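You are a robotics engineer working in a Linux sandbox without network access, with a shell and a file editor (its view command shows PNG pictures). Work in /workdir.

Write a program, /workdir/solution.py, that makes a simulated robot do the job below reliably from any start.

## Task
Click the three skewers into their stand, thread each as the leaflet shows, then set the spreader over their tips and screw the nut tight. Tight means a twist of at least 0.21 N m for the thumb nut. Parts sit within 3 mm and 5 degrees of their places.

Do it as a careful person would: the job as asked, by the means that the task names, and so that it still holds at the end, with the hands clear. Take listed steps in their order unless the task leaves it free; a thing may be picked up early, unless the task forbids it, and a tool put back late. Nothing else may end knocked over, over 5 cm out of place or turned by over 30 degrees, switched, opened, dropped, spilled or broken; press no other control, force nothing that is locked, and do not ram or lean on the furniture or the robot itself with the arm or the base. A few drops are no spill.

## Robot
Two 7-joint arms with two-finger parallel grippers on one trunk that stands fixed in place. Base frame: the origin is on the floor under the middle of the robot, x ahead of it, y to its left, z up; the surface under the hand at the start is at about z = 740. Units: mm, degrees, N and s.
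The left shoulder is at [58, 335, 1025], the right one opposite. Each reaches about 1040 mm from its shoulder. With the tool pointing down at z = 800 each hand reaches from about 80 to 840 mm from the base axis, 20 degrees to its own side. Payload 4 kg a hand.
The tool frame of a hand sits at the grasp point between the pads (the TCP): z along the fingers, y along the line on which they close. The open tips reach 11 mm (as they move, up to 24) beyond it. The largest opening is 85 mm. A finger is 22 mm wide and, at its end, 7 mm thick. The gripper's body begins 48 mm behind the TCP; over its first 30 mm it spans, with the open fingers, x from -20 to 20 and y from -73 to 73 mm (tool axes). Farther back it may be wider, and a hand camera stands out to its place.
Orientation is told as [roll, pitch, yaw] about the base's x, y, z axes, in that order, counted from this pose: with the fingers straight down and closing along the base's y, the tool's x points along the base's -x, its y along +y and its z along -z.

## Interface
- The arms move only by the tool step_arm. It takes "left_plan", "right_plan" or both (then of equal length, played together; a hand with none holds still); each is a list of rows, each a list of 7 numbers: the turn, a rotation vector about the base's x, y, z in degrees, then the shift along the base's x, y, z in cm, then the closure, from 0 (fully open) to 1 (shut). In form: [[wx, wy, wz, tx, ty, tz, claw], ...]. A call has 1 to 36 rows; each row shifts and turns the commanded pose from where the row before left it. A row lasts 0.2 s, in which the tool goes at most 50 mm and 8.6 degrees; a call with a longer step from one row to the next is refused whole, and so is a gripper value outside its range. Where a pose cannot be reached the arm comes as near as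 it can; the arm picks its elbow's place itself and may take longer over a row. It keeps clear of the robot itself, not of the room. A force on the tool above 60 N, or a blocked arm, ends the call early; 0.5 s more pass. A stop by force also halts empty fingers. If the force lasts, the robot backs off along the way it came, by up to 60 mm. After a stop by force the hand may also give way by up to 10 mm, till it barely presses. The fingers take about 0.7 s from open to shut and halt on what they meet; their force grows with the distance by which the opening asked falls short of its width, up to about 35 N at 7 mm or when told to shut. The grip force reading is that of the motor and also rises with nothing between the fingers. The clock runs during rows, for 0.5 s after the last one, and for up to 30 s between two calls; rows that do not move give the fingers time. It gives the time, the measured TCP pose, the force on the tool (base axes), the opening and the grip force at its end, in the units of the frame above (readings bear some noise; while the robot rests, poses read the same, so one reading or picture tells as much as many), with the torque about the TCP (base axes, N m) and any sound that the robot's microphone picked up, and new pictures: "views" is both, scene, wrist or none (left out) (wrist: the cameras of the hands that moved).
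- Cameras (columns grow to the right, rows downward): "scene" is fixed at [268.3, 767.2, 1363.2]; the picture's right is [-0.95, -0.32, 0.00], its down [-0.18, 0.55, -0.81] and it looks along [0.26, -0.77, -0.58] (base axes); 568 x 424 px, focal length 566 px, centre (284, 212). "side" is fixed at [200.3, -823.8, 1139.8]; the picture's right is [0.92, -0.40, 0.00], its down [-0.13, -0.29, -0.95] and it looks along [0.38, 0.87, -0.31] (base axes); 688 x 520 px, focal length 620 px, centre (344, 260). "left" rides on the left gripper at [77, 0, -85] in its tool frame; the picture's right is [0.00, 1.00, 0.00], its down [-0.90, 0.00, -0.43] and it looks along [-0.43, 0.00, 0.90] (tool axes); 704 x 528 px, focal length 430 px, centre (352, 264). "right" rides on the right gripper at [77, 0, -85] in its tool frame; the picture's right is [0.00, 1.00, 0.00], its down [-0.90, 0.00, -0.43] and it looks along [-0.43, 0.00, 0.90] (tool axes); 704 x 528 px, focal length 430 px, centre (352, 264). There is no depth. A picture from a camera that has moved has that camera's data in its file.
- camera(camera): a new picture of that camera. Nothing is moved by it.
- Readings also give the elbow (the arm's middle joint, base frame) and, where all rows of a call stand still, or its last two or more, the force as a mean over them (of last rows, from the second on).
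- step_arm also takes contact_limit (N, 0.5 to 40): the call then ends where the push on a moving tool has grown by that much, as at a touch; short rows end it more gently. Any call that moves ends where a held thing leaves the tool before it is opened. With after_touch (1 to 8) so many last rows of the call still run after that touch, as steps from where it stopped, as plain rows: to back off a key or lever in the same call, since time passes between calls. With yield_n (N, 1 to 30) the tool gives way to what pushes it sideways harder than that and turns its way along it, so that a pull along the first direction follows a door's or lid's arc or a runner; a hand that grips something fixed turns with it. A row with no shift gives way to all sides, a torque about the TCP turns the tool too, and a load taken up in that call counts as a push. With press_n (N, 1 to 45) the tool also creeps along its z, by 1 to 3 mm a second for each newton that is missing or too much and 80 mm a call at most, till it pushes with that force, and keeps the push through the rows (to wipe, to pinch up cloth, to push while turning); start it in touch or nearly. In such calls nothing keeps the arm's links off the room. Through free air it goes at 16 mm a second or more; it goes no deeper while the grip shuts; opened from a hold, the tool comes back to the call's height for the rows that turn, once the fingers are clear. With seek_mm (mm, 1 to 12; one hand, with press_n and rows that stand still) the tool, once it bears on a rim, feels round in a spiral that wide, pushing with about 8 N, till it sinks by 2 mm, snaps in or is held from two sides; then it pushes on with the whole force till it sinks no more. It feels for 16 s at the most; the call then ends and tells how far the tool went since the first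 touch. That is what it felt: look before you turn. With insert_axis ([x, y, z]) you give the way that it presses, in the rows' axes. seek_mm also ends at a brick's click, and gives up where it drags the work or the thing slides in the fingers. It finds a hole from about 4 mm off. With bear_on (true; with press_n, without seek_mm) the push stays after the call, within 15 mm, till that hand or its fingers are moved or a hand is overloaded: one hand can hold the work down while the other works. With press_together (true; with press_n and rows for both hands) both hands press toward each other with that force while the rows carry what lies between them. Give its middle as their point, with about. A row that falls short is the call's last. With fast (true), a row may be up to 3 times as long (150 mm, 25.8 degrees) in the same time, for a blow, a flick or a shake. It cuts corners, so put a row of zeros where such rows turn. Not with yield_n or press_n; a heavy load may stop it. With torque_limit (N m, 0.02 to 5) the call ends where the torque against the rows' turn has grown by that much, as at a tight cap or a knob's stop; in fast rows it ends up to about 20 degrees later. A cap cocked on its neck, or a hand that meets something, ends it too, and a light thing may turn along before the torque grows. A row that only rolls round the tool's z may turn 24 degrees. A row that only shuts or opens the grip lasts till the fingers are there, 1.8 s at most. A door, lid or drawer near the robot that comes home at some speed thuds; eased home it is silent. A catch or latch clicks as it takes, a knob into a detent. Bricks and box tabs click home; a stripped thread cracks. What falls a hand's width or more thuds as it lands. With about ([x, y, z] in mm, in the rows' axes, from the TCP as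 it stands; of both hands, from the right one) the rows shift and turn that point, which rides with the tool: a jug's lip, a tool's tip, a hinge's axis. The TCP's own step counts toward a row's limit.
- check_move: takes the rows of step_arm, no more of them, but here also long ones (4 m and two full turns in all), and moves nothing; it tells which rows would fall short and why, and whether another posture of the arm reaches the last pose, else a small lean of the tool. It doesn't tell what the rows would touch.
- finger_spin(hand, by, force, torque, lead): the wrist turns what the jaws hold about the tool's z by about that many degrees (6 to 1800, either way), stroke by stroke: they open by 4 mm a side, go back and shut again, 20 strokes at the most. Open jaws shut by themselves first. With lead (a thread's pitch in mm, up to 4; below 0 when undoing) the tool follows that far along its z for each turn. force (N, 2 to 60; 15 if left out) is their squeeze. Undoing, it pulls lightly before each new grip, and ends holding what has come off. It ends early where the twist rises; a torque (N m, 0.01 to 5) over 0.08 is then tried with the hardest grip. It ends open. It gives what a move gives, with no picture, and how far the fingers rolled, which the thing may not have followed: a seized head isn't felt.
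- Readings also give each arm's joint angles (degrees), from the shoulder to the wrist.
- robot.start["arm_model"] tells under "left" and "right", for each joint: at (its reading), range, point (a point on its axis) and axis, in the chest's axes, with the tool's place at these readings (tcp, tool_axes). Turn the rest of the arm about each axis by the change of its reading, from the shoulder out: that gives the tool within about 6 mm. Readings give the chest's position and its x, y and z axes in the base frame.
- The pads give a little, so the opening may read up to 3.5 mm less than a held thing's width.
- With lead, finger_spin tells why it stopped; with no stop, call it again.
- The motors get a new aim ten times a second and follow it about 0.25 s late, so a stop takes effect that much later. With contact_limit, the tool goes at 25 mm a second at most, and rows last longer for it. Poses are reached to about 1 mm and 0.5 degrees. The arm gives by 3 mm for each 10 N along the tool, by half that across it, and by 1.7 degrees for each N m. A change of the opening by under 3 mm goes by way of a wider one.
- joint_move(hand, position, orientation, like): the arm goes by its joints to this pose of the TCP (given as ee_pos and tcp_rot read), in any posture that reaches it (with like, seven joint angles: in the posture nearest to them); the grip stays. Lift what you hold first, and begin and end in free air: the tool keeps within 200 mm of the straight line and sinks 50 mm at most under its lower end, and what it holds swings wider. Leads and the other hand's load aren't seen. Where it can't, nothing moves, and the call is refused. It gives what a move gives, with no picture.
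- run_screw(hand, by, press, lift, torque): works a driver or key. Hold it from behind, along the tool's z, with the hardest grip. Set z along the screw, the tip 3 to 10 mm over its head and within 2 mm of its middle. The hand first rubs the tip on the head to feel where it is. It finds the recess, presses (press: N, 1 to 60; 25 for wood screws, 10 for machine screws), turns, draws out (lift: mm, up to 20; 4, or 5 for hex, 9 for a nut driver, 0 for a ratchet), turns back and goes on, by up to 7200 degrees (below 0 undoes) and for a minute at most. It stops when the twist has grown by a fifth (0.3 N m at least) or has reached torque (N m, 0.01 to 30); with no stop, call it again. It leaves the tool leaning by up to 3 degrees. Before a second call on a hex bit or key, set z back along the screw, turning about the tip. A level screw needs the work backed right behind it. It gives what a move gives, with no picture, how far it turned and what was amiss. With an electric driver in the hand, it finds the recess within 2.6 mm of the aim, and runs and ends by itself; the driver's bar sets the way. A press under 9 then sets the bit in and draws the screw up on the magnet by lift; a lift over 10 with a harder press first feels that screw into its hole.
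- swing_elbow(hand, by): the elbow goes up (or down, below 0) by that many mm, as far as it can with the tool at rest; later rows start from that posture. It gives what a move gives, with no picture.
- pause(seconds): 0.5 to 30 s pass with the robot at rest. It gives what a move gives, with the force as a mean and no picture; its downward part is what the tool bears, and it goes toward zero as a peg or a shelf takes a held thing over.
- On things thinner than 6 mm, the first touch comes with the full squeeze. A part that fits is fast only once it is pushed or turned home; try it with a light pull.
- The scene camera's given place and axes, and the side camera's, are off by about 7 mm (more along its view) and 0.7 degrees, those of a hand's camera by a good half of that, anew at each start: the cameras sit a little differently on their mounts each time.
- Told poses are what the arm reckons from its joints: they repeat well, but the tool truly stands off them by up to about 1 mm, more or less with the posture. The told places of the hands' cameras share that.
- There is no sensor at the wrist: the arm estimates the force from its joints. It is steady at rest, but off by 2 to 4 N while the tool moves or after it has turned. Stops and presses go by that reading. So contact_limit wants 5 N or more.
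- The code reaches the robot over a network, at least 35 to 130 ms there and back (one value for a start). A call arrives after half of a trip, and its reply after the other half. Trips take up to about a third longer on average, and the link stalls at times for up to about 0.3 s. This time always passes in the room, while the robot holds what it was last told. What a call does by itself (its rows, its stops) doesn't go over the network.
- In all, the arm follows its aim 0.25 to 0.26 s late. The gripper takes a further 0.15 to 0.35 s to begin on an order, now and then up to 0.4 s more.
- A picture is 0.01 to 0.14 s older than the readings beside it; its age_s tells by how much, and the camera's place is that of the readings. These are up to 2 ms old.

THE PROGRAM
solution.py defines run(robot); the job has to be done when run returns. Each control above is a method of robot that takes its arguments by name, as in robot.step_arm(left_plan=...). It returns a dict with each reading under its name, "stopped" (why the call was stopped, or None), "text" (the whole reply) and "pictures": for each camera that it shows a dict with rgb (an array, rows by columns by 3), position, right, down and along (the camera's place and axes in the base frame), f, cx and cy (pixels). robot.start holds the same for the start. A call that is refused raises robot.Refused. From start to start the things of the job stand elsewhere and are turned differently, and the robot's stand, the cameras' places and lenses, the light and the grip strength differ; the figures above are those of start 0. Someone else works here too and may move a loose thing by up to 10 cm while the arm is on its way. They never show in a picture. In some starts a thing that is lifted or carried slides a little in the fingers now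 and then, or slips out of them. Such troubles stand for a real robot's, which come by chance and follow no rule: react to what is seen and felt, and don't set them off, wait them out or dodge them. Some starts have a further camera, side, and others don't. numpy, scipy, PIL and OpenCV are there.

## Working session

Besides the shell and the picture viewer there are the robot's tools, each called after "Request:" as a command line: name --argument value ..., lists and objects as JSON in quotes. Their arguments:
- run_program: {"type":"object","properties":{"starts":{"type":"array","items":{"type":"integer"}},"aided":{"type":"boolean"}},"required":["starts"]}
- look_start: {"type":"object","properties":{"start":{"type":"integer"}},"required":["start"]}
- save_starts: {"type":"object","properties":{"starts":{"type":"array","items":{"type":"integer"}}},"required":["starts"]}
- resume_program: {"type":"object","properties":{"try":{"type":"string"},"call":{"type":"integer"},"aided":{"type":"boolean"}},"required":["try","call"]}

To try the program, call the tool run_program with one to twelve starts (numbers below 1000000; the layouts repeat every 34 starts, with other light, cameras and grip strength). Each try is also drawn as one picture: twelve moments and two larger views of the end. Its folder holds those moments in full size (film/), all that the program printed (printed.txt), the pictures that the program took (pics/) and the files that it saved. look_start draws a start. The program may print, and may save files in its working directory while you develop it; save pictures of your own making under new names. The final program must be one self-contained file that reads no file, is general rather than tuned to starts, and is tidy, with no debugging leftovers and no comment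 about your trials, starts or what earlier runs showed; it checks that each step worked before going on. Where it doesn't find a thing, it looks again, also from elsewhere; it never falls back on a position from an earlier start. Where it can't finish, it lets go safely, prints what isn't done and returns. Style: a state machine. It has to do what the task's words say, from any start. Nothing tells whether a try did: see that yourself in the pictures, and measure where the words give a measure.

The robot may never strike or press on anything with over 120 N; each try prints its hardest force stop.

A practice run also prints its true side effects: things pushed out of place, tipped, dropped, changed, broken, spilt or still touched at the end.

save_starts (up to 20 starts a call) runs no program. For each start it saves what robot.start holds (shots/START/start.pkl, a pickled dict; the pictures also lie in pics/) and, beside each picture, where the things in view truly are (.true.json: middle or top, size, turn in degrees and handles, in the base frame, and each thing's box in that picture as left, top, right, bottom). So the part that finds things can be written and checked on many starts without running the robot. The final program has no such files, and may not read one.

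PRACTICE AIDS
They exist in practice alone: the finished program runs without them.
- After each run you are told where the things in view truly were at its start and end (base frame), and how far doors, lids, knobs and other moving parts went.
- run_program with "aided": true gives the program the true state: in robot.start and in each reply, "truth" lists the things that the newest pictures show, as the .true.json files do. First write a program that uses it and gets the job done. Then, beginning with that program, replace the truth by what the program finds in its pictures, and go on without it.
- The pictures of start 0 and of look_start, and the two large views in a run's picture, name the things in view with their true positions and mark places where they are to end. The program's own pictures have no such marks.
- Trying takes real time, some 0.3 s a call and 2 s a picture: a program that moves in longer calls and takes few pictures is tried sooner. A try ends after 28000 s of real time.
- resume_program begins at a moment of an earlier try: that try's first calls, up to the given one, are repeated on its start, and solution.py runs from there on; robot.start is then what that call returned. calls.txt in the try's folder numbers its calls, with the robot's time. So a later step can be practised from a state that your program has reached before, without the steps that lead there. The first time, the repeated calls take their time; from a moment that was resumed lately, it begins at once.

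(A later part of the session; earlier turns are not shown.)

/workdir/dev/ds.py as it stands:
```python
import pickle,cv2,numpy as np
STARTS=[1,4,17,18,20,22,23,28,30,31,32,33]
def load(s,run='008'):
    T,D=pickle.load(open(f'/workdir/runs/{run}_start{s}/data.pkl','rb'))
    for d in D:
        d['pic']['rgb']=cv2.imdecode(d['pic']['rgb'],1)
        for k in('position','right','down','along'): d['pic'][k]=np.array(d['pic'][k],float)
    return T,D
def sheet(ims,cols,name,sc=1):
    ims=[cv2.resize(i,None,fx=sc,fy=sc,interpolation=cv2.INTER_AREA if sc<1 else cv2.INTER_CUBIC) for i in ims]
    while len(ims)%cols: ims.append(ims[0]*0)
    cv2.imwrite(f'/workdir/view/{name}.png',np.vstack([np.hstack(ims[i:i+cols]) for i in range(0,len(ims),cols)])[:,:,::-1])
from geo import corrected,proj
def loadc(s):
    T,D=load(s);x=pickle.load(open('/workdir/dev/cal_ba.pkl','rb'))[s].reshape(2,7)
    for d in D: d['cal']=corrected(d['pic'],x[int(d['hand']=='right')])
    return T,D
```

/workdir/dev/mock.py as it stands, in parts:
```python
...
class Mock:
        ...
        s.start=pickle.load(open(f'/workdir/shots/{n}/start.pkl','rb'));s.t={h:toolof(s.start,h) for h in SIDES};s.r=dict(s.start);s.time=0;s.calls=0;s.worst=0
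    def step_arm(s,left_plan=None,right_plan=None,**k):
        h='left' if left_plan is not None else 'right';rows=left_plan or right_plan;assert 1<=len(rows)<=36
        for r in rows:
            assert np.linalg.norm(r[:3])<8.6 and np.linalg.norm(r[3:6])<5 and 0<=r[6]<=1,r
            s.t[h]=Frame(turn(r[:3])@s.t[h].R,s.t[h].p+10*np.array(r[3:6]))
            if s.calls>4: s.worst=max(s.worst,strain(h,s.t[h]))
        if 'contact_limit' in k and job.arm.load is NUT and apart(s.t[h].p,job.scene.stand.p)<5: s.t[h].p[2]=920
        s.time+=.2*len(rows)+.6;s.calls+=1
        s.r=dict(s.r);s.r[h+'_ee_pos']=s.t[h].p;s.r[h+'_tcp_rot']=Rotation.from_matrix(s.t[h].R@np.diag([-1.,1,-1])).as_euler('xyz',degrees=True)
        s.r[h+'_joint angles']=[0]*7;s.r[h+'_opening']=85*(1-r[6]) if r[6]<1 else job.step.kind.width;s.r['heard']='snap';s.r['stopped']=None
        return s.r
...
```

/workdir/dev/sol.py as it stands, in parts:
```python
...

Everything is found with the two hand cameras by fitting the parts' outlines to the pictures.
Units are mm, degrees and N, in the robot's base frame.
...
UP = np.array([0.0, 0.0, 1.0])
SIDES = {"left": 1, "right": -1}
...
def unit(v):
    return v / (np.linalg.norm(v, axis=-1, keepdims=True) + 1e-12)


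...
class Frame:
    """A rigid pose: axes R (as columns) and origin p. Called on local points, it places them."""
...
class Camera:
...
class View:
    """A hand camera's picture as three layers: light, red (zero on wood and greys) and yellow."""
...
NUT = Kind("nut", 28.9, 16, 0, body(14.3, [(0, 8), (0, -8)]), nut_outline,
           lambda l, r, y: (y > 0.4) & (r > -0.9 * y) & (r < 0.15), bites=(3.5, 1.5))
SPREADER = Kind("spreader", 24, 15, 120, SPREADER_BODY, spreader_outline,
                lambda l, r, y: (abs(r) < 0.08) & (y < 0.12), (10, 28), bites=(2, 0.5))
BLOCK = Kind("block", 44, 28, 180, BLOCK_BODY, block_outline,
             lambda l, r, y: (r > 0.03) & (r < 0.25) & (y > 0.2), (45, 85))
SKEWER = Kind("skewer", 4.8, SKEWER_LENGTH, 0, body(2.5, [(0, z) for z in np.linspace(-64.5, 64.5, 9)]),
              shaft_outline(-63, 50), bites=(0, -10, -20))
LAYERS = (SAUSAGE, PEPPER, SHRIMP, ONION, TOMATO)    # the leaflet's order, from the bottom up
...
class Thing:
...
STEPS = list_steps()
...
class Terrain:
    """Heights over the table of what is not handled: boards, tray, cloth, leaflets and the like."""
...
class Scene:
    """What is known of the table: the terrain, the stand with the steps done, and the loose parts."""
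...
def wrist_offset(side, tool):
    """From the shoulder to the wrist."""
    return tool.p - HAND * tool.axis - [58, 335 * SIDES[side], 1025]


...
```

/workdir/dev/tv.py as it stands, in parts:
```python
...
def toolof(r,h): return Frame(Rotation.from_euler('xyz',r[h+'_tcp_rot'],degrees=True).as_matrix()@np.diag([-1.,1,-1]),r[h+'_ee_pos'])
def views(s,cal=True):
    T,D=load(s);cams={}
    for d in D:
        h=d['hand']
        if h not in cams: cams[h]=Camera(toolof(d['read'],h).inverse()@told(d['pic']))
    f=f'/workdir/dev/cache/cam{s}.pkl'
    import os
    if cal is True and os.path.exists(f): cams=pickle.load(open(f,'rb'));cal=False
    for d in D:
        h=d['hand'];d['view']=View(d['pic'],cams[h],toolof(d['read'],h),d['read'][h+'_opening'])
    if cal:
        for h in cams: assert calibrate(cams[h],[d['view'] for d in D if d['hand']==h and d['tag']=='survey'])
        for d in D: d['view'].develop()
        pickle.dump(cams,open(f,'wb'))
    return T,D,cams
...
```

```bash
cd /workdir; sed -n '16,75p' runs/009_start188/log.txt | cut -c1-260; echo ...; tail -42 runs/009_start188/log.txt | cut -c1-260
```

```text
  stand [581.   49.6 740. ] yaw 0.1 lean 0.0 onion[623 -72 752]0.99 tomato[546 -74 758]0.99 nut[ 556 -162  753]0.98 tomato[ 503 -209  751]0.98 onion[ 677 -208  746]0.98 onion[ 610 -204  746]0.98 pepper[367 155 745]0.98 spreader[705 214 753]0.97 pepper[626 245 
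== choose [0 skewer] cpu 20
== approach [0 skewer] cpu 21
  grasp right cost 0.43 [737.4  15.4 833.5] yaw 45.0 lean 30.0 open 30.8 thing [740.9  18.8 808.3] yaw 0.0 lean 0.0 hold z 25.2
   #15 52.4 r n9 [695.3, 58.4, 935.4] F [-1.5, 2.9, -0.6] op 85.1 j [41 45 -7] 
   #16 53.5 r n3 views=wrist [695.4, 57.9, 936.3] F [-0.4, 1.5, 0.8] op 85.1 j [41 46 -7] 
== close_in [0 skewer] cpu 22
   #17 55.8 r n2 [736.9, 15.1, 937.3] F [-1.3, 1.4, -0.7] op 60.4 j [39 49  1] 
   #18 56.9 r n3 views=wrist [737.3, 15.2, 937.8] F [0.1, 1.2, 0.1] op 60.4 j [39 49  0] 
  measure: from block [735.   60.5 753.5] yaw 96.9 lean 0.3 s0.86 TRUE  -> [735.3  60.2 754. ] yaw 96.8 lean 0.0 | fits ([735.3  60.2 754. ] yaw 96.8 lean 0.0 s0.90)
== take [0 skewer] cpu 22
  grasp right cost 0.33 [736.9  15.  833.7] yaw 45.0 lean 30.0 open 30.8 thing [740.3  18.5 808.5] yaw 0.0 lean 0.0 hold z 25.2
   #19 58.6 r n1 [737.0, 15.6, 920.0] F [-0.3, 3.3, -0.1] op 31.2 j [39 47  0] 
   #20 59.8 r n3 [737.0, 15.6, 920.0] F [-0.9, 2.7, 0.1] op 31.2 j [39 47  0] 
   #21 63.9 r n18 contact_limit=8 [737.0, 15.4, 833.6] F [1.3, -0.7, 1.3] op 31.2 j [44 37 -3] 
   #22 65.2 r n1 [737.0, 15.3, 833.8] F [0.2, 0.1, 1.2] op 4.8 j [44 37 -3] 
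   #23 66.4 r n3 [736.8, 14.8, 870.1] F [0.1, -1.2, -1.4] op 4.8 j [42 41 -2] 
== carry [0 skewer] cpu 22
   #24 69.8 r n14 [633.1, 44.6, 1025.0] F [1.6, -2.3, -2.3] op 4.8 j [30 75 47] 
== align [0 skewer] cpu 22
  placing cost 1.45 [633.   44.8 837.2] yaw 90.1 lean 30.0
   #25 70.9 r n3 views=wrist [633.3, 44.8, 1025.4] F [2.3, -3.8, -0.8] op 4.8 j [30 75 47] 
  track_stand: from [581.   49.6 740. ] yaw 0.1 lean 0.0 TRUE skewer stand[581.0, 50.0, 817.0]y-90.0t0 -> True | fits ([581.   48.3 739.9] yaw -0.2 lean 0.0 s0.94)
   #26 71.8 r n1 [633.0, 43.2, 1023.4] F [0.9, -1.2, 0.0] op 4.8 j [30 75 46] 
== click_in [0 skewer] cpu 23
  placing cost 0.02 [633.   43.3 837.2] yaw 89.8 lean 30.0
   #27 76.9 r n23 contact_limit=8 [633.2, 42.7, 911.3] F [0.6, 1.8, 0.0] op 4.8 j [33 60 46] 
   #28 81.2 l n15 [527.8, 199.2, 940.1] F [-2.2, 1.3, -0.2] op 85.1 j [-56   0 127] 
   #29 82.3 l n3 views=wrist [527.9, 199.2, 940.0] F [-2.6, 1.6, -0.6] op 85.1 j [-56   0 127] 
  measure_skewer: from [633.2  47.6 886.1] yaw 44.7 lean 0.1 TRUE  -> [633.2  47.2 886.1] yaw 44.6 lean 1.1 | fits ([580.6  50.9 739.8] yaw -0.3 lean 0.0 s0.67) ([632.8  49.8 886.1] yaw 44.6 lean 1.1 s0.71)
   #30 83.2 r n1 [632.9, 43.9, 896.7] F [1.2, 1.3, -1.5] op 4.8 j [34 60 46] 
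   #31 84.3 r n3 [632.8, 44.1, 896.7] F [1.9, 1.0, -1.6] op 4.8 j [34 60 46] 
   #32 87.8 r n15 contact_limit=8 [633.3, 44.8, 837.3] F [-1.1, 0.1, 2.4] op 4.8 j [37 53 45] {'stopped': 'stopped in row 14 (right hand): the force on the tool change', 'heard': 'snap'}
   #33 88.9 r n1 [632.9, 43.8, 837.4] F [-0.4, -1.1, 0.5] op 14.8 j [37 53 45] 
== check [0 skewer] cpu 23
   #34 90.8 r n3 [633.9, 43.9, 934.4] F [0.7, -0.4, 0.0] op 14.8 j [32 64 46] 
   #35 93.5 r n3 views=wrist [633.0, 44.5, 935.5] F [0.4, -1.5, 0.0] op 85.1 j [32 63 46] 
   #36 94.7 l n3 views=wrist [527.9, 199.2, 940.0] F [-2.7, 1.7, -1.6] op 85.1 j [-56   0 127] 
  is_seated: from [633.   48.1 812. ] yaw -0.2 lean 0.0 TRUE  -> True | fits
== choose [1 skewer] cpu 23
== approach [1 skewer] cpu 23
  grasp left cost 0.23 [728.2 104.  834.1] yaw -45.0 lean 20.0 open 30.8 thing [730.4 101.9 808.5] yaw 0.0 lean 0.0 hold z 25.6
   #37 98.9 r n15 [400.0, -421.1, 1029.3] F [0.1, -1.6, 2.3] op 85.1 j [11 72  2] 
   #38 101.3 l n7 [685.3, 61.5, 936.8] F [-2.0, 2.0, -0.1] op 85.1 j [-30  56  42] 
   #39 102.4 l n3 views=wrist [685.0, 61.3, 935.7] F [-2.9, 0.9, -0.1] op 85.1 j [-30  55  42] 
== close_in [1 skewer] cpu 24
   #40 104.0 l n2 [728.7, 104.0, 938.3] F [-2.2, 0.1, -0.1] op 60.4 j [-31  62  46] 
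   #41 105.1 l n3 views=wrist [728.4, 104.3, 938.1] F [-0.7, 1.1, -1.0] op 60.4 j [-31  62  45] 
  measure: from block [735.5  61.4 753.4] yaw 97.0 lean 0.9 s0.86 TRUE  -> [735.9  61.5 754. ] yaw 97.0 lean 0.0 | fits ([735.9  61.5 754. ] yaw 97.0 lean 0.0 s0.88)
== take [1 skewer] cpu 24
  grasp left cost 0.03 [728.6 105.4 834.1] yaw -45.0 lean 20.0 open 30.8 thing [730.8 103.2 808.5] yaw 0.0 lean 0.0 hold z 25.6
   #42 106.7 l n1 [728.0, 105.5, 921.1] F [-2.5, 1.3, 0.0] op 31.2 j [-31  59  46] 
   #43 107.8 l n3 [728.1, 105.6, 921.3] F [-2.7, 0.7, -0.6] op 31.2 j [-31  59  46] 
   #44 112.1 l n18 contact_limit=8 [728.2, 105.8, 834.2] F [0.6, 0.9, 2.1] op 31.2 j [-35  48  51] 
   #45 113.5 l n1 [728.3, 105.8, 834.5] F [0.7, 0.4, 1.6] op 4.8 j [-35  48  51] 
   #46 114.6 l n3 [728.0, 105.3, 871.1] F [0.4, 1.7, -2.0] op 4.8 j [-33  53  49] 
== carry [1 skewer] cpu 24
   #47 117.9 l n10 [553.0, 95.1, 1025.6] F [1.0, 0.5, -0.6] op 4.8 j [-19  53  21] 
== align [1 skewer] cpu 24
  placing cost 0.22 [552.5  95.  837.6] yaw -30.2 lean 20.0
...
== approach [19 nut] cpu 55
  grasp right cost 1.20 [ 557.1 -162.8  774.3] yaw -0.0 lean 0.0 open 54.9 thing [ 557.1 -162.8  754. ] yaw 0.0 lean 0.0 hold z 20.3
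   #368 730.8 l n13 [400.7, 418.9, 1030.3] F [-1.2, 0.7, 1.6] op 85.1 j [-4 71 20] 
   #369 734.1 r n10 [558.1, -103.9, 934.0] F [-1.1, 1.9, 0.4] op 85.1 j [ 30  74 -46] 
   #370 736.0 r n3 views=wrist [558.6, -102.8, 934.0] F [-1.5, 2.6, 1.2] op 85.1 j [ 30  74 -46] 
== close_in [19 nut] cpu 56
   #371 738.5 r n6 [556.6, -162.7, 821.9] F [-2.0, 0.6, 2.5] op 60.4 j [ 36  57 -46] 
   #372 739.7 r n3 views=wrist [556.5, -163.0, 822.3] F [-0.3, 1.1, 2.2] op 60.4 j [ 36  57 -46] 
  measure: from nut [ 557.2 -161.9  754. ] yaw -0.0 lean 0.2 s0.98 TRUE  -> [ 557.2 -162.1  754. ] yaw 0.1 lean 0.0 | fits ([ 557.  -161.9  753.8] yaw 0.1 lean 0.9 s0.93) ([ 557.2 -162.1  754. ] yaw 0.1 lean 0.0 s0.87)
== take [19 nut] cpu 56
  grasp right cost 1.00 [ 557.2 -162.1  774.3] yaw 0.0 lean 0.0 open 54.9 thing [ 557.2 -162.1  754. ] yaw 0.1 lean 0.0 hold z 20.3
   #373 741.9 r n1 [557.1, -162.1, 804.1] F [0.4, -0.4, 2.0] op 55.3 j [ 37  55 -47] 
   #374 743.1 r n3 [557.1, -162.1, 804.1] F [0.3, -0.3, 1.5] op 55.3 j [ 37  55 -47] 
   #375 744.8 r n6 contact_limit=8 [557.0, -161.5, 773.8] F [-1.4, 0.8, 0.4] op 55.3 j [ 39  52 -49] 
   #376 746.6 r n1 [557.4, -161.9, 774.0] F [-1.3, 1.8, 0.8] op 28.3 j [ 39  52 -49] 
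   #377 747.8 r n3 [557.1, -161.9, 811.0] F [-2.4, 0.8, -1.7] op 28.3 j [ 37  55 -47] 
== carry [19 nut] cpu 56
   #378 750.4 r n10 [580.6, 50.2, 937.6] F [-1.2, 0.2, -1.3] op 28.3 j [ 32  87 -50] 
== align [19 nut] cpu 56
  placing cost 0.75 [580.6  49.6 911.3] yaw -0.2 lean 0.0
   #379 751.5 r n3 views=wrist [580.2, 49.9, 938.0] F [-0.6, 0.5, -2.3] op 28.3 j [ 32  87 -50] 
  measure_held: from nut [580.2  49.9 917.7] yaw -0.1 lean 0.1 TRUE  -> [579.8  49.8 917.7] yaw -0.1 lean 0.1 | fits ([579.8  49.8 917.7] yaw -0.1 lean 0.1 s0.93) ([582.7  49.9 921.1] yaw 1.1 lean 2.5 s0.96)
  track_stand: from [580.6  49.6 740. ] yaw -0.2 lean 0.0 TRUE skewer stand[581.0, 50.0, 817.0]y-90.0t0 -> True | fits ([579.7  50.2 740. ] yaw -0.4 lean 0.0 s0.63)
   #380 752.4 r n1 [580.5, 50.6, 938.0] F [-1.2, 1.8, -0.4] op 28.3 j [ 32  87 -50] 
== start_nut [19 nut] cpu 57
  placing cost 0.77 [580.   50.2 911.3] yaw -0.4 lean 0.0
   #381 753.5 r n3 [580.7, 50.3, 938.2] F [0.5, 0.4, -1.1] op 28.3 j [ 32  87 -50] 
   #382 755.1 r n5 contact_limit=8 [580.7, 49.9, 918.3] F [-2.1, -0.8, 5.6] op 28.3 j [ 33  85 -51] 
== tighten [19 nut] cpu 57
   #383 818.1 r n0 by=1080 lead=1.25 torque=0.3 [581.1, 49.4, 916.9] F [-0.6, -0.2, -0.6] op 42.8 j [ -15   81 -148] {'fingers rolled': '840.0', 'strokes': '6'}
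== tighten [19 nut] cpu 57
   #384 877.9 r n0 by=1080 lead=1.25 torque=0.3 [581.0, 50.4, 914.7] F [-1.6, -0.3, 1.1] op 42.8 j [ -20   80 -156] {'fingers rolled': '730.0', 'strokes': '5'}
== tighten [19 nut] cpu 57
   #385 942.9 r n0 by=1080 lead=1.25 torque=0.3 [581.0, 49.3, 915.2] F [-1.1, 0.1, -0.2] op 42.8 j [ 5 80  0] {'stopped': 'the twist at the wrist rose to the torque asked for', 'fingers rolled': '604.0', 'strokes': '6'}
== tighten [19 nut] cpu 57
   #386 954.3 r n0 by=1080 lead=1.25 torque=0.3 [581.0, 49.3, 915.3] F [-2.0, 0.0, 1.0] op 42.8 j [ 5 80 -2] {'stopped': 'the twist at the wrist rose to the torque asked for', 'fingers rolled': '2.0', 'strokes': '2'}
== check [19 nut] cpu 57
   #387 955.1 r n1 [580.5, 49.4, 944.2] F [0.9, 0.7, -1.1] op 42.8 j [ 5 85 -2] 
   #388 956.8 r n3 views=wrist [580.6, 49.8, 944.9] F [-1.4, 1.4, 1.4] op 85.1 j [ 5 85 -2] 
  is_seated: from [579.7  50.2 891. ] yaw -0.4 lean 0.0 TRUE  -> True | fits
== finish [20 ] cpu 57
   #389 961.0 r n14 [401.5, -420.3, 1030.4] F [-0.7, 0.7, 0.4] op 85.1 j [-1 71 16] 
```

```bash
cd /workdir; for s in 170 200; do grep -n -B7 -A4 -m2 SETBACK runs/009_start$s/log.txt | cut -c1-200; echo; done; grep -n -B4 -A3 -m1 "right arm fell" runs/009_start170/log.txt | cut -c1-200;  echo;  grep -n -B12 -A1 -m1 SETBACK runs/009_start171/log.txt | cut -c1-200; grep -n -B12 -A1 -m1 SETBACK runs/009_start202/log.txt | cut -c1-250
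```

```text
37-   #25 68.4 r n3 views=wrist [630.9, 49.4, 1025.6] F [-0.5, -0.3, -1.5] op 4.8 j [-44  91  74] 
38-  track_stand: from [578.7  51.7 740. ] yaw -0.0 lean 0.0 TRUE skewer stand[581.0, 50.0, 817.0]y-90.0t0 -> True | fits ([581.3  50.3 739.9] yaw 0.0 lean 0.0 s0.93)
39-   #26 69.9 r n3 [634.4, 46.5, 1024.3] F [0.4, 0.5, -0.9] op 4.8 j [-46 101  84] 
40-== click_in [0 skewer] cpu 20
41-  placing cost 1.34 [634.1  47.3 837.6] yaw 105.0 lean 20.0
42-   #27 75.1 r n23 contact_limit=8 [634.7, 47.3, 912.1] F [0.3, 0.6, 0.2] op 4.8 j [-50  86  96] 
43-   #28 79.1 l n20 [612.5, 268.9, 956.7] F [-2.2, 1.0, 0.9] op 85.1 j [-77 117 118] {'left hand out of reach, approached as far as the arm can': 'row 17 (row 17: joint 1, 6 at its end (1 is at the s
44:!! SETBACK the left arm fell short
45-== recover [0 skewer] cpu 20
46-   #29 80.9 r n6 [634.1, 46.3, 1024.1] F [-0.7, -1.1, -0.3] op 4.8 j [-51 102  85] 
47-== carry [0 skewer] cpu 20
48-   #30 81.8 r n1 [633.7, 47.0, 1024.4] F [0.3, 0.2, -0.3] op 4.8 j [-52 103  83] 
--
51-   #31 83.0 r n3 views=wrist [633.6, 47.1, 1024.7] F [0.9, 0.4, -0.3] op 4.8 j [-52 103  83] 
52-  track_stand: from [581.3  50.3 740. ] yaw 0.0 lean 0.0 TRUE skewer stand[581.0, 50.0, 817.0]y-90.0t0 -> True | fits ([581.1  50.2 739.9] yaw 0.0 lean 0.0 s0.95)
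53-   #32 83.9 r n1 [634.0, 47.6, 1025.7] F [0.6, 1.0, 0.0] op 4.8 j [-51 102  85] 
54-== click_in [0 skewer] cpu 20
55-  placing cost 0.50 [633.9  47.2 837.6] yaw 105.0 lean 20.0
56-   #33 89.1 r n23 contact_limit=8 [634.0, 47.5, 911.9] F [-1.1, -1.4, 0.4] op 4.8 j [-51  86  97] 
57-   #34 89.9 l n5 [616.7, 263.2, 955.0] F [-4.0, 1.6, -0.6] op 85.1 j [-78 117 120] {'left hand out of reach, approached as far as the arm can': 'row 1 (row 1: joint 1, 6 at its end (1 is at the sho
58:!! SETBACK the left arm fell short
59-== recover [0 skewer] cpu 20
60-   #35 91.8 r n6 [634.3, 46.4, 1025.1] F [-0.9, -1.5, -0.3] op 4.8 j [-51 102  84] 
61-== carry [0 skewer] cpu 20
62-   #36 92.6 r n1 [634.1, 46.5, 1025.0] F [-0.4, -0.1, -0.3] op 4.8 j [-51 103  83] 

116-   #72 172.6 l n3 views=wrist [599.4, -44.6, 1024.5] F [0.4, -0.1, 0.2] op 4.8 j [  9  45 -29] 
117-  track_stand: from [629.5  -0.6 740. ] yaw 0.1 lean 0.0 TRUE skewer stand[631.0, 0.0, 817.0]y-90.0t0 -> True | fits ([629.5   0.2 739.8] yaw 0.0 lean 0.0 s0.86)
118-   #73 173.5 l n1 [598.1, -44.1, 1025.8] F [1.5, -1.0, -0.6] op 4.8 j [  9  45 -29] 
119-== click_in [2 skewer] cpu 24
120-  placing cost 0.17 [598.8 -43.6 837.2] yaw -15.0 lean 30.0
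121-   #74 178.7 l n23 contact_limit=8 [598.1, -43.2, 911.5] F [-0.2, 0.0, 0.7] op 4.8 j [ 11  28 -33] 
122-   #75 183.7 r n21 [602.0, -258.0, 956.6] F [-1.4, -1.4, 0.7] op 84.8 j [-73 117 121] {'right hand out of reach, approached as far as the arm can': 'row 18 (row 18: joint 1, 6 at its end (1 is at 
123:!! SETBACK the right arm fell short
124-== recover [2 skewer] cpu 24
125-   #76 185.5 l n6 [598.1, -43.6, 1025.3] F [0.0, 0.9, -0.5] op 4.8 j [  9  45 -29] 
126-== carry [2 skewer] cpu 24
127-   #77 186.8 l n3 [600.1, -43.0, 1025.8] F [-0.6, 0.7, 0.8] op 4.8 j [ 4 41 -8] 
--
382-== approach [10 shrimp] cpu 40
383-  grasp left cost 0.75 [392.3 -81.6 763. ] yaw -4.1 lean 10.2 open 66 thing [393.5 -81.7 746.5] yaw 86.0 lean 0.3 hold z 16.5
384-   #211 448.5 r n15 [399.9, -419.9, 1030.3] F [3.8, -1.1, -2.4] op 85.3 j [-43  95  70] 
385-   #212 452.3 l n12 [396.7, -20.2, 936.5] F [-1.2, -0.2, 0.2] op 85.3 j [  8  51 -51] 
386-   #213 454.2 l n3 views=wrist [396.6, -20.3, 936.4] F [-1.0, 0.5, 0.7] op 85.3 j [  8  51 -51] 
387-== close_in [10 shrimp] cpu 41
388-   #214 456.0 l n6 [394.9, -41.3, 935.4] F [-0.4, 1.8, 1.4] op 66.4 j [  8  53 -53] {'left hand out of reach, approached as far as the arm can': 'row 1 (row 1: the arm would meet the other arm; sh
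389:!! SETBACK the left arm fell short
390-== recover [10 shrimp] cpu 41
391-== search [10 shrimp] cpu 41
392-   #215 458.3 l n8 [308.8, 185.2, 1065.4] F [-1.2, 0.6, -0.5] op 85.3 j [ 23  60 -60] 
393-   #216 459.6 l n3 views=wrist [309.1, 184.8, 1065.2] F [-1.1, 0.7, 0.7] op 85.3 j [ 23  60 -60] 

259-== click_in [2 skewer] cpu 26
260-  placing cost 0.02 [550.9   7.5 837.6] yaw -15.0 lean 20.0
261-   #134 291.1 l n23 contact_limit=8 [551.1, 7.5, 912.0] F [-0.2, 0.2, -0.1] op 4.8 j [-74  73  31] 
262-   #135 295.5 r n23 [569.1, -226.5, 953.8] F [-1.0, -1.1, 1.8] op 85.1 j [-72 117 127] {'right hand out of reach, approached as far as the arm can': 'row 19 (row 19: joint 1, 6 at its end (1 is at
263:!! SETBACK the right arm fell short
264-== recover [2 skewer] cpu 26
265-   #136 297.3 l n6 [550.9, 7.9, 1025.5] F [-0.7, -0.4, -0.7] op 4.8 j [-65  83  24] 
266-== carry [2 skewer] cpu 26

62-   #40 100.3 l n2 [783.1, 89.2, 937.7] F [-0.8, 0.8, -5.2] op 60.5 j [-14  49  40] 
63-   #41 101.5 l n3 views=wrist [783.1, 89.2, 937.9] F [-0.7, 1.0, -4.2] op 60.5 j [-14  49  40] 
64-  measure: from block [778.2  46.7 753.3] yaw 81.3 lean 0.6 s0.86 TRUE  -> [779.   46.5 754. ] yaw 81.2 lean 0.0 | fits ([779.   46.5 754. ] yaw 81.2 lean 0.0 s0.89)
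65-== take [1 skewer] cpu 22
66-  grasp left cost 0.29 [781.9  91.5 833.7] yaw -45.0 lean 30.0 open 30.8 thing [785.4  88.  808.5] yaw 0.0 lean 0.0 hold z 25.2
67-   #42 103.1 l n1 [782.0, 91.5, 920.3] F [-1.1, 0.8, -6.3] op 31.2 j [-15  46  41] 
68-   #43 104.3 l n3 [782.0, 91.5, 920.2] F [-0.6, 0.7, -6.0] op 31.2 j [-15  46  41] 
69-   #44 108.5 l n18 contact_limit=8 [781.9, 92.1, 833.7] F [-0.2, 0.7, -1.0] op 31.2 j [-15  36  44] 
70-   #45 109.8 l n1 [781.9, 92.0, 834.0] F [-0.6, -0.9, 0.7] op 4.8 j [-15  36  44] 
71-   #46 111.0 l n3 [782.5, 91.5, 870.4] F [1.3, 0.9, 2.0] op 4.8 j [-15  40  42] 
72-== carry [1 skewer] cpu 22
73-   #47 114.0 l n10 [601.8, 96.1, 1024.7] F [1.1, -0.7, 1.0] op 0.0 j [-9 37 15] {'heard': 'thud, thud'}
74:!! SETBACK the skewer left the fingers
75-== recover [1 skewer] cpu 22
373-   #208 431.8 r n3 views=wrist [401.1, -45.8, 935.7] F [3.1, 0.4, 0.7] op 85.1 j [  24   56 -104] 
374-== close_in [10 shrimp] cpu 39
375-   #209 433.9 r n6 [364.3, -93.4, 809.8] F [2.7, -0.5, 0.9] op 66.4 j [  33   31 -119] 
376-   #210 435.1 r n3 views=wrist [364.2, -93.9, 809.9] F [2.8, -0.4, 0.6] op 66.4 j [  33   31 -119] 
377-  measure: from shrimp [367.7 -94.8 746.6] yaw -129.2 lean 0.4 s0.82 TRUE curled shrimp[370.0, -97.0, 747.0]y-129.0t0 -> [367.8 -95.5 746.5] yaw -135.1 lean 0.0 | fits ([367.8 -95.5 746.5] yaw -135.1 lean 0.0 s0.86)
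378-== take [10 shrimp] cpu 40
379-  grasp right cost 2.33 [366.1 -93.8 763.3] yaw -45.1 lean 20.0 open 66 thing [367.8 -95.5 746.5] yaw -135.1 lean 0.0 hold z 16.8
380-   #211 436.8 r n2 [366.2, -93.4, 791.9] F [2.7, -1.1, 2.6] op 66.4 j [  30   33 -124] 
381-   #212 437.9 r n3 [366.2, -93.4, 792.0] F [3.1, -0.8, 2.5] op 66.4 j [  30   33 -124] 
382-   #213 439.7 r n6 contact_limit=8 [366.2, -93.9, 762.5] F [1.5, 1.1, -2.0] op 66.4 j [  31   28 -126] 
383-   #214 441.0 r n1 [365.2, -93.5, 766.6] F [-3.5, 0.3, 8.2] op 38.9 j [  30   29 -126] 
384-   #215 442.4 r n3 [366.9, -94.4, 792.2] F [0.1, 1.4, -2.0] op 0.0 j [  29   33 -123] {'stopped': 'stopped in row 3 (right hand): the held thing left the tool;'}
385:!! SETBACK the shrimp left the fingers
386-== recover [10 shrimp] cpu 40
```

```bash
cd /workdir; for s in 179 194; do grep -n -B22 -m1 SETBACK runs/009_start$s/log.txt | cut -c1-330; echo; done
```

```text
475-   #261 553.4 r n7 [482.3, -337.4, 812.0] F [0.0, -1.4, -0.7] op 60.5 j [-68  68  -1] 
476-   #262 554.7 r n3 views=wrist [482.5, -337.3, 812.5] F [0.5, -1.6, -0.9] op 60.5 j [-68  68  -1] 
477-  measure: from onion [ 483.3 -337.8  746.4] yaw 28.9 lean 0.7 s0.95 TRUE red onion squa[483.0, -338.0, 746.0]y118.0t0 -> [ 483.1 -338.2  746.5] yaw 28.9 lean 0.0 | fits ([ 483.1 -338.2  746.5] yaw 28.9 lean 0.0 s0.97)
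478-== take [13 onion] cpu 39
479-  grasp right cost 0.75 [ 482.4 -337.   765.5] yaw -61.1 lean 10.0 open 56 thing [ 483.1 -338.2  746.5] yaw 28.9 lean 0.0 hold z 19.0
480-   #263 556.3 r n1 [481.8, -336.9, 794.0] F [0.6, -1.4, 0.6] op 56.4 j [-71  67   0] 
481-   #264 557.5 r n3 [481.8, -336.9, 794.1] F [0.4, -1.2, 0.6] op 56.4 j [-71  67   0] 
482-   #265 559.3 r n6 contact_limit=8 [482.5, -336.6, 765.3] F [-0.2, 0.9, -0.5] op 56.4 j [-75  65   1] 
483-   #266 560.8 r n1 [482.5, -336.6, 765.2] F [-0.2, 0.6, -0.7] op 30.0 j [-75  65   1] 
484-   #267 562.0 r n3 [481.9, -336.4, 801.6] F [-0.4, 0.7, -1.2] op 30.0 j [-70  67   0] 
485-== carry [13 onion] cpu 39
486-   #268 568.5 r n29 [550.3, -2.0, 934.5] F [-1.1, 1.6, 0.2] op 30.0 j [-44  84 115] 
487-== align [13 onion] cpu 39
488-  placing cost 0.79 [550.7  -2.6 837.5] yaw 118.7 lean 10.0
489-   #269 569.7 r n3 views=wrist [549.9, -1.8, 935.1] F [-1.5, 1.9, 0.2] op 30.0 j [-44  84 115] 
490-  measure_held: from onion [549.3  -0.5 916.1] yaw -151.3 lean 0.3 TRUE red onion squa[549.0, 0.0, 917.0]y-63.0t0 -> [549.5  -0.8 916.1] yaw -153.6 lean 0.3 | fits ([549.5  -0.8 916.1] yaw -153.6 lean 0.3 s0.89) ([550.1  -1.8 914.2] yaw -152.0 lean 3.9 s0.95)
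491-  track_stand: from [575. -47. 740.] yaw -1.3 lean 0.0 TRUE skewer stand[576.0, -47.0, 817.0]y-91.0t0 -> True | fits ([576.2 -47.7 739.8] yaw 4.6 lean 0.0 s0.73)
492-   #270 571.0 r n2 [546.8, -5.9, 935.2] F [-1.2, 0.0, -1.4] op 30.0 j [-42  86 122] 
493-== thread [13 onion] cpu 40
494-  placing cost 1.37 [547.2  -5.7 837.5] yaw 126.9 lean 10.0
495-   #271 572.2 r n3 [546.9, -5.6, 935.8] F [-1.4, 0.2, -0.7] op 30.0 j [-42  86 122] 
496-   #272 574.7 r n20 contact_limit=8 [547.5, -5.5, 903.2] F [1.0, 1.6, 1.3] op 30.0 j [-44  82 124] {'stopped': 'stopped in row 9 (right hand): the force on the tool changed'}
497:!! SETBACK the onion did not go onto its skewer

349-   #196 422.0 r n3 [696.7, -460.7, 791.3] F [1.3, 0.7, 1.4] op 57.9 j [-56  60  25] 
350-   #197 423.8 r n6 contact_limit=8 [697.0, -460.6, 762.8] F [-0.8, -1.3, -0.1] op 57.9 j [-57  57  26] 
351-   #198 424.9 r n1 [697.5, -460.1, 764.2] F [-1.1, -0.9, 2.1] op 40.0 j [-57  58  25] 
352-   #199 426.0 r n3 [696.7, -460.6, 799.5] F [-0.6, -0.8, -0.6] op 40.0 j [-54  61  23] 
353-== carry [9 shrimp] cpu 37
354-   #200 429.4 r n14 [680.6, -102.2, 935.2] F [-0.4, -2.0, 0.5] op 40.0 j [-45  77   2] 
355-== align [9 shrimp] cpu 37
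356-  placing cost 0.14 [ 681.1 -102.1  831.1] yaw -0.3 lean 10.0
357-   #201 430.5 r n3 views=wrist [680.7, -102.2, 935.4] F [-0.2, -2.0, 0.0] op 40.0 j [-46  77   2] 
358-  measure_held: from shrimp [ 681.8 -102.2  918.9] yaw -90.5 lean 0.2 TRUE curled shrimp[685.0, -102.0, 918.0]y-88.0t1 -> [ 684.7 -100.9  918.4] yaw -93.6 lean 54.6 | fits ([ 682.6 -101.6  918.9] yaw -111.0 lean 0.2 s0.65) ([ 684.7 -100.9  918.4] yaw -93.6 lean 54.6 s0.77)
359-  track_stand: from [ 630.3 -101.8  740. ] yaw -0.3 lean 0.0 TRUE skewer stand[631.0, -100.0, 817.0]y-90.0t0 -> True | fits ([ 629.8 -100.3  739.7] yaw -1.0 lean 0.0 s0.79)
360-   #202 435.2 r n19 [682.4, -117.5, 931.3] F [-0.4, -2.0, 0.6] op 40.0 j [-78  89 120] 
361-== align [9 shrimp] cpu 37
362-  placing cost 6.32 [ 682.9 -117.5  812. ] yaw 75.6 lean 64.3
363-   #203 436.4 r n3 views=wrist [682.5, -117.3, 931.7] F [-0.4, -2.0, 0.4] op 40.0 j [-78  89 119] 
364-  measure_held: from shrimp [ 681.5 -101.   925.3] yaw -16.2 lean 0.3 TRUE curled shrimp[683.0, -100.0, 925.0]y-2.0t54 -> [ 681.6 -101.3  925.3] yaw -12.5 lean 0.3 | fits ([ 681.6 -101.3  925.3] yaw -12.5 lean 0.3 s0.71) ([ 681.5 -100.5  923.7] yaw -12.9 lean 2.6 s0.75)
365-  track_stand: from [ 629.8 -100.3  740. ] yaw -1.0 lean 0.0 TRUE skewer stand[631.0, -100.0, 817.0]y-90.0t0 -> True | fits ([ 630.4 -100.9  740. ] yaw -0.4 lean 0.0 s0.70)
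366-   #204 437.3 r n1 [682.5, -117.6, 930.9] F [0.0, -2.9, 0.3] op 40.0 j [-79  86 121] 
367-== thread [9 shrimp] cpu 37
368-  placing cost 2.31 [ 682.4 -117.2  812. ] yaw 72.5 lean 64.3
369-   #205 438.4 r n3 [682.4, -117.6, 930.9] F [-0.1, -3.1, 0.0] op 40.0 j [-79  86 121] 
370-   #206 441.4 r n24 contact_limit=8 [683.0, -119.2, 884.4] F [-2.1, -1.4, 2.0] op 40.0 j [-80  85 125] {'stopped': 'stopped in row 12 (right hand): the force on the tool change'}
371:!! SETBACK the shrimp did not go onto its skewer
```

```bash
cd /workdir/dev && cat > rr.py <<'E'
from tv import *
import glob,os,collections,sys
K={k.name:k for k in LAYERS+(NUT,SPREADER,BLOCK,SKEWER)}
class Run:
    def __init__(s,name):
        s.dir=glob.glob(f'/workdir/runs/*_start{name}')[-1] if isinstance(name,int) else name
        s.name=s.dir.split('start')[-1];s.REC,s.SNAP=pickle.load(open(s.dir+'/rec.pkl','rb'))
        s.cams={h:Camera(Frame(*m),g) for h,(m,g) in next(iter(s.SNAP.values()))['cams'].items()} if s.SNAP else None
    def hand(s,i): k=s.REC[i][1];return k.get('hand') or ('left' if 'left_plan' in k else 'right')
    def view(s,i):
        r=s.REC[i][2];h=s.hand(i);p=dict(r['pictures'][h]);p['rgb']=cv2.imread(f'{s.dir}/pics/{i:03d}_{h}.png')[:,:,::-1].copy()
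        v=View(p,s.cams[h],toolof(r,h),r[h+'_opening']);v.i=i;v.truth=r.get('truth');v.tag=f'{s.name}#{i}';return v
    def looks(s,i=0,j=None): return [k for k in range(i+1,j or len(s.REC)) if s.REC[k][2]['pictures']]
    def at(s,state,kind=None):
        return [(i,sn) for (i,n),sn in s.SNAP.items() if n==state and (kind is None or sn['n']<20 and STEPS[sn['n']].kind is kind)]
    def snap(s,i): return [sn for (k,n),sn in s.SNAP.items() if k<i][-1]
    def terrain(s):
        return Terrain([s.view(i) for i in s.looks()[:6]],Frame(*next(iter(s.SNAP.values()))['stand']).p)
    def scene(s,sn,terrain=None):
        sc=Scene(terrain,Frame(*sn['stand']));sc.done=STEPS[:sn['n']];sc.loose=[Thing(K[k],Frame(*p),u) for k,p,u in sn['loose']]
        sc.block=sn['block'] and Thing(BLOCK,Frame(*sn['block']));sc.full_holes=sn['holes'];return sc
def runs(pat='0*'):
    for d in sorted(glob.glob(f'/workdir/runs/{pat}_start*/rec.pkl')): yield Run(d[:-8])
def label(im,t): cv2.putText(im,t,(3,13),0,.45,(0,0,0),3);cv2.putText(im,t,(3,13),0,.45,(255,255,0),1);return im
E
cat > t13.py <<'E'
from rr import *
np.set_printoptions(precision=0)
r=Run(200)
for h in SIDES:
  last=None
  for i in range(1,216):
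    if r.hand(i)!=h: continue
    q=r.REC[i][2];t=toolof(q,h);j=np.array(q[h+'_joint angles'])
    o=wrist_offset(h,t);e=np.array(q[h+'_elbow'])-[58,335*SIDES[h],1025];hinge=unit(np.cross(UP,o));up=np.cross(unit(o),hinge)
    if last is None or abs(j-last).max()>25: print(h[0],i,t.p,'%.0f %.0f'%(t.yaw,t.lean),j,'swivel out %.0f'%(SIDES[h]*np.degrees(np.arctan2(e@hinge,e@up))));last=j
print(r.REC[75][2]['text'][-900:]);print(r.REC[214][2]['text'][-700:])
E
python t13.py
```

```text
l 2 [ 305.  191. 1070.] -0 25 [ 10. -20. -26. 121.   7.  57. -38.] swivel out -18
l 6 [ 646.  190. 1071.] -0 25 [  5.  25. -18.  77.  19.  57. -28.] swivel out 10
l 8 [ 400.  420. 1030.] 0 0 [-27.   8. -13. 101.   2.  71.  13.] swivel out 3
l 28 [565. 140. 940.] -50 60 [-49.  64. -79. 126. -41. -20. 105.] swivel out 64
l 38 [ 399.  421. 1030.] 0 0 [-29.   8. -16. 101.   2.  71.  12.] swivel out 3
l 52 [651. 222. 939.] -105 60 [-27.  72. -49.  44. -11.  92. 105.] swivel out 48
l 62 [785.  95. 935.] -15 30 [20. 48.  2. 62.  0. 40. -4.] swivel out -0
l 71 [ 599.  -45. 1025.] -15 30 [ 46.  31.  10.  77.  10.  46. -29.] swivel out -5
l 83 [596. -41. 897.] -30 32 [ 38.  36.   2.  94.   6.  17. -12.] swivel out -0
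l 91 [473. 202. 936.] 30 20 [ 53.  18.  31. 113.  10.  40. -61.] swivel out -10
l 100 [679.  -0. 939.] 0 20 [ 37.  47.   9.  59.   5.  58. -34.] swivel out -5
l 108 [466. 190. 936.] -60 20 [-16.  19. -30. 113. -10.  37.  56.] swivel out 11
l 112 [516. 217. 806.] -45 16 [ 33.  36.  16. 113.   5.  22.  20.] swivel out -9
l 117 [604.  43. 936.] -90 10 [33. 52.  3. 46.  7. 88. 58.] swivel out -0
l 125 [649. 227. 935.] -90 30 [-13.  47. -16.  66. -20.  70.  99.] swivel out 13
l 129 [587. 223. 805.] -75 10 [  6.  44.   0.  91. -14.  43.  79.] swivel out 1
l 134 [603. -44. 936.] -0 10 [ 48.  48.  26.  57. -15.  70. -27.] swivel out -19
l 142 [663. 194. 935.] 9 20 [ 34.  37.  30.  83. -15.  46. -13.] swivel out -18
l 168 [605.  48. 934.] -63 10 [ 26.  41.   4.  69. -11.  63.  44.] swivel out -2
l 172 [600.  51. 815.] -62 26 [ 14.  44.  -9.  95. -26.  23.  64.] swivel out 7
l 176 [ 400.  421. 1031.] 0 0 [  2.   7.  20. 102.  -3.  71.  18.] swivel out -3
l 212 [397. -20. 936.] -4 10 [ 52.  25.   2.  96.   9.  52. -52.] swivel out 0
l 215 [ 309.  185. 1065.] -0 25 [ 56. -16.   4. 121.  23.  61. -61.] swivel out 3
r 1 [ 400. -420. 1030.] -0 0 [-49.  10. -40. 101.   7.  71.   7.] swivel out 9
r 9 [ 305. -230. 1071.] -0 25 [-43. -37. -35. 122. -27.  65.  15.] swivel out -57
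r 11 [ 476. -231. 1072.] -0 25 [-86. -15. -86. 105. -18.  52.   5.] swivel out -25
r 13 [ 646. -230. 1070.] -0 25 [-132.  -35. -111.   78.  -41.   65.   20.] swivel out -44
r 15 [722. -25. 934.] 60 40 [-152.  -50. -144.   72.  -73.   59.   89.] swivel out -29
r 24 [ 680.   -8. 1023.] 90 40 [-158.  -53. -141.   46.  -70.   92.   95.] swivel out -35
r 39 [732.  31. 935.] 45 30 [-137.  -58. -125.   58.  -68.   64.   54.] swivel out -48
r 48 [ 601.   41. 1025.] 30 30 [-112.  -44. -110.   78.  -57.   60.   34.] swivel out -49
r 61 [ 400. -420. 1031.] -0 0 [-137.  -26.  -94.  100.  -26.   79.   48.] swivel out -38
r 75 [ 602. -258.  957.] 77 48 [-175.  -60. -127.   60.  -73.  117.  121.] swivel out -47
r 81 [ 556. -223.  940.] 75 60 [-169.  -51. -126.  103.  -85.  105.  149.] swivel out -41
r 90 [ 399. -419. 1030.] 0 0 [-140.  -46.  -72.  100.  -43.   96.   70.] swivel out -69
r 177 [518. -67. 936.] 28 20 [-106.  -63.  -80.  101.  -79.   84.   58.] swivel out -79
r 186 [602. -46. 936.] 60 20 [-124.  -62.  -92.   80.  -82.   90.   84.] swivel out -72
r 194 [429. -30. 936.] -5 21 [-87. -72. -68. 104. -71.  86.  12.] swivel out -94
r 203 [680.  -1. 935.] -0 20 [-123.  -72.  -82.   57.  -80.   86.    3.] swivel out -90
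r 211 [ 400. -420. 1030.] 0 0 [-140.  -46.  -72.  100.  -44.   96.   71.] swivel out -69
e_pos: [598.6, -43.4, 912.6]
left_tcp_rot: [-0.1, 30.0, 165.4]
left_contact_force: [-0.8, 0.1, 0.5]
left_ft_torque: [-0.08, 0.03, 0.09]
left_opening: 4.8
left_gripper_force: 28.6
left_joint angles: [47.9, 37.4, 12.0, 87.7, 11.0, 28.7, -33.9]
left_elbow: [236.0, 143.0, 1358.2]
right_ee_pos: [602.0, -258.0, 956.6]
right_tcp_rot: [-20.3, 44.4, -103.4]
right_contact_force: [-1.4, -1.4, 0.7]
right_ft_torque: [-0.01, -0.23, -0.35]
right_opening: 84.8
right_gripper_force: 0.1
right_joint angles: [-175.3, -59.7, -127.0, 60.5, -73.4, 117.3, 121.4]
right_elbow: [423.9, -285.0, 1231.8]
right hand out of reach, approached as far as the arm can: row 18 (row 18: joint 1, 6 at its end (1 is at the shoulder); short by 16.0 mm and 6.0 degrees)
right joints allow a turn about the tool's z of: [290.0, -50.0]
chest position: [0.1, -0.0, 1024.7]
chest axes: [[1.0, 0.0, 0.0], [0.0, 1.0, 0.0], [0.0, 0.0, 1.0]]
 0.0
left_joint angles: [53.6, 27.0, 1.4, 93.5, 8.9, 53.1, -53.3]
left_elbow: [178.0, 179.0, 1399.9]
left hand out of reach, approached as far as the arm can: row 1 (row 1: the arm would meet the other arm; short by 10.0 mm and 0.0 degrees)
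right_ee_pos: [400.0, -419.7, 1030.2]
right_tcp_rot: [0.3, 0.1, -179.8]
right_contact_force: [2.0, -0.7, -2.2]
right_ft_torque: [0.14, 0.35, -0.07]
right_opening: 85.3
right_gripper_force: 0.0
right_joint angles: [-140.0, -46.1, -71.5, 100.3, -43.4, 95.5, 70.5]
right_elbow: [289.0, -124.8, 1312.1]
left joints allow a turn about the tool's z of: [270.0, 0.0]
chest position: [0.1, -0.0, 1024.7]
chest axes: [[1.0, 0.0, 0.0], [0.0, 1.0, 0.0], [0.0, 0.0, 1.0]]
```

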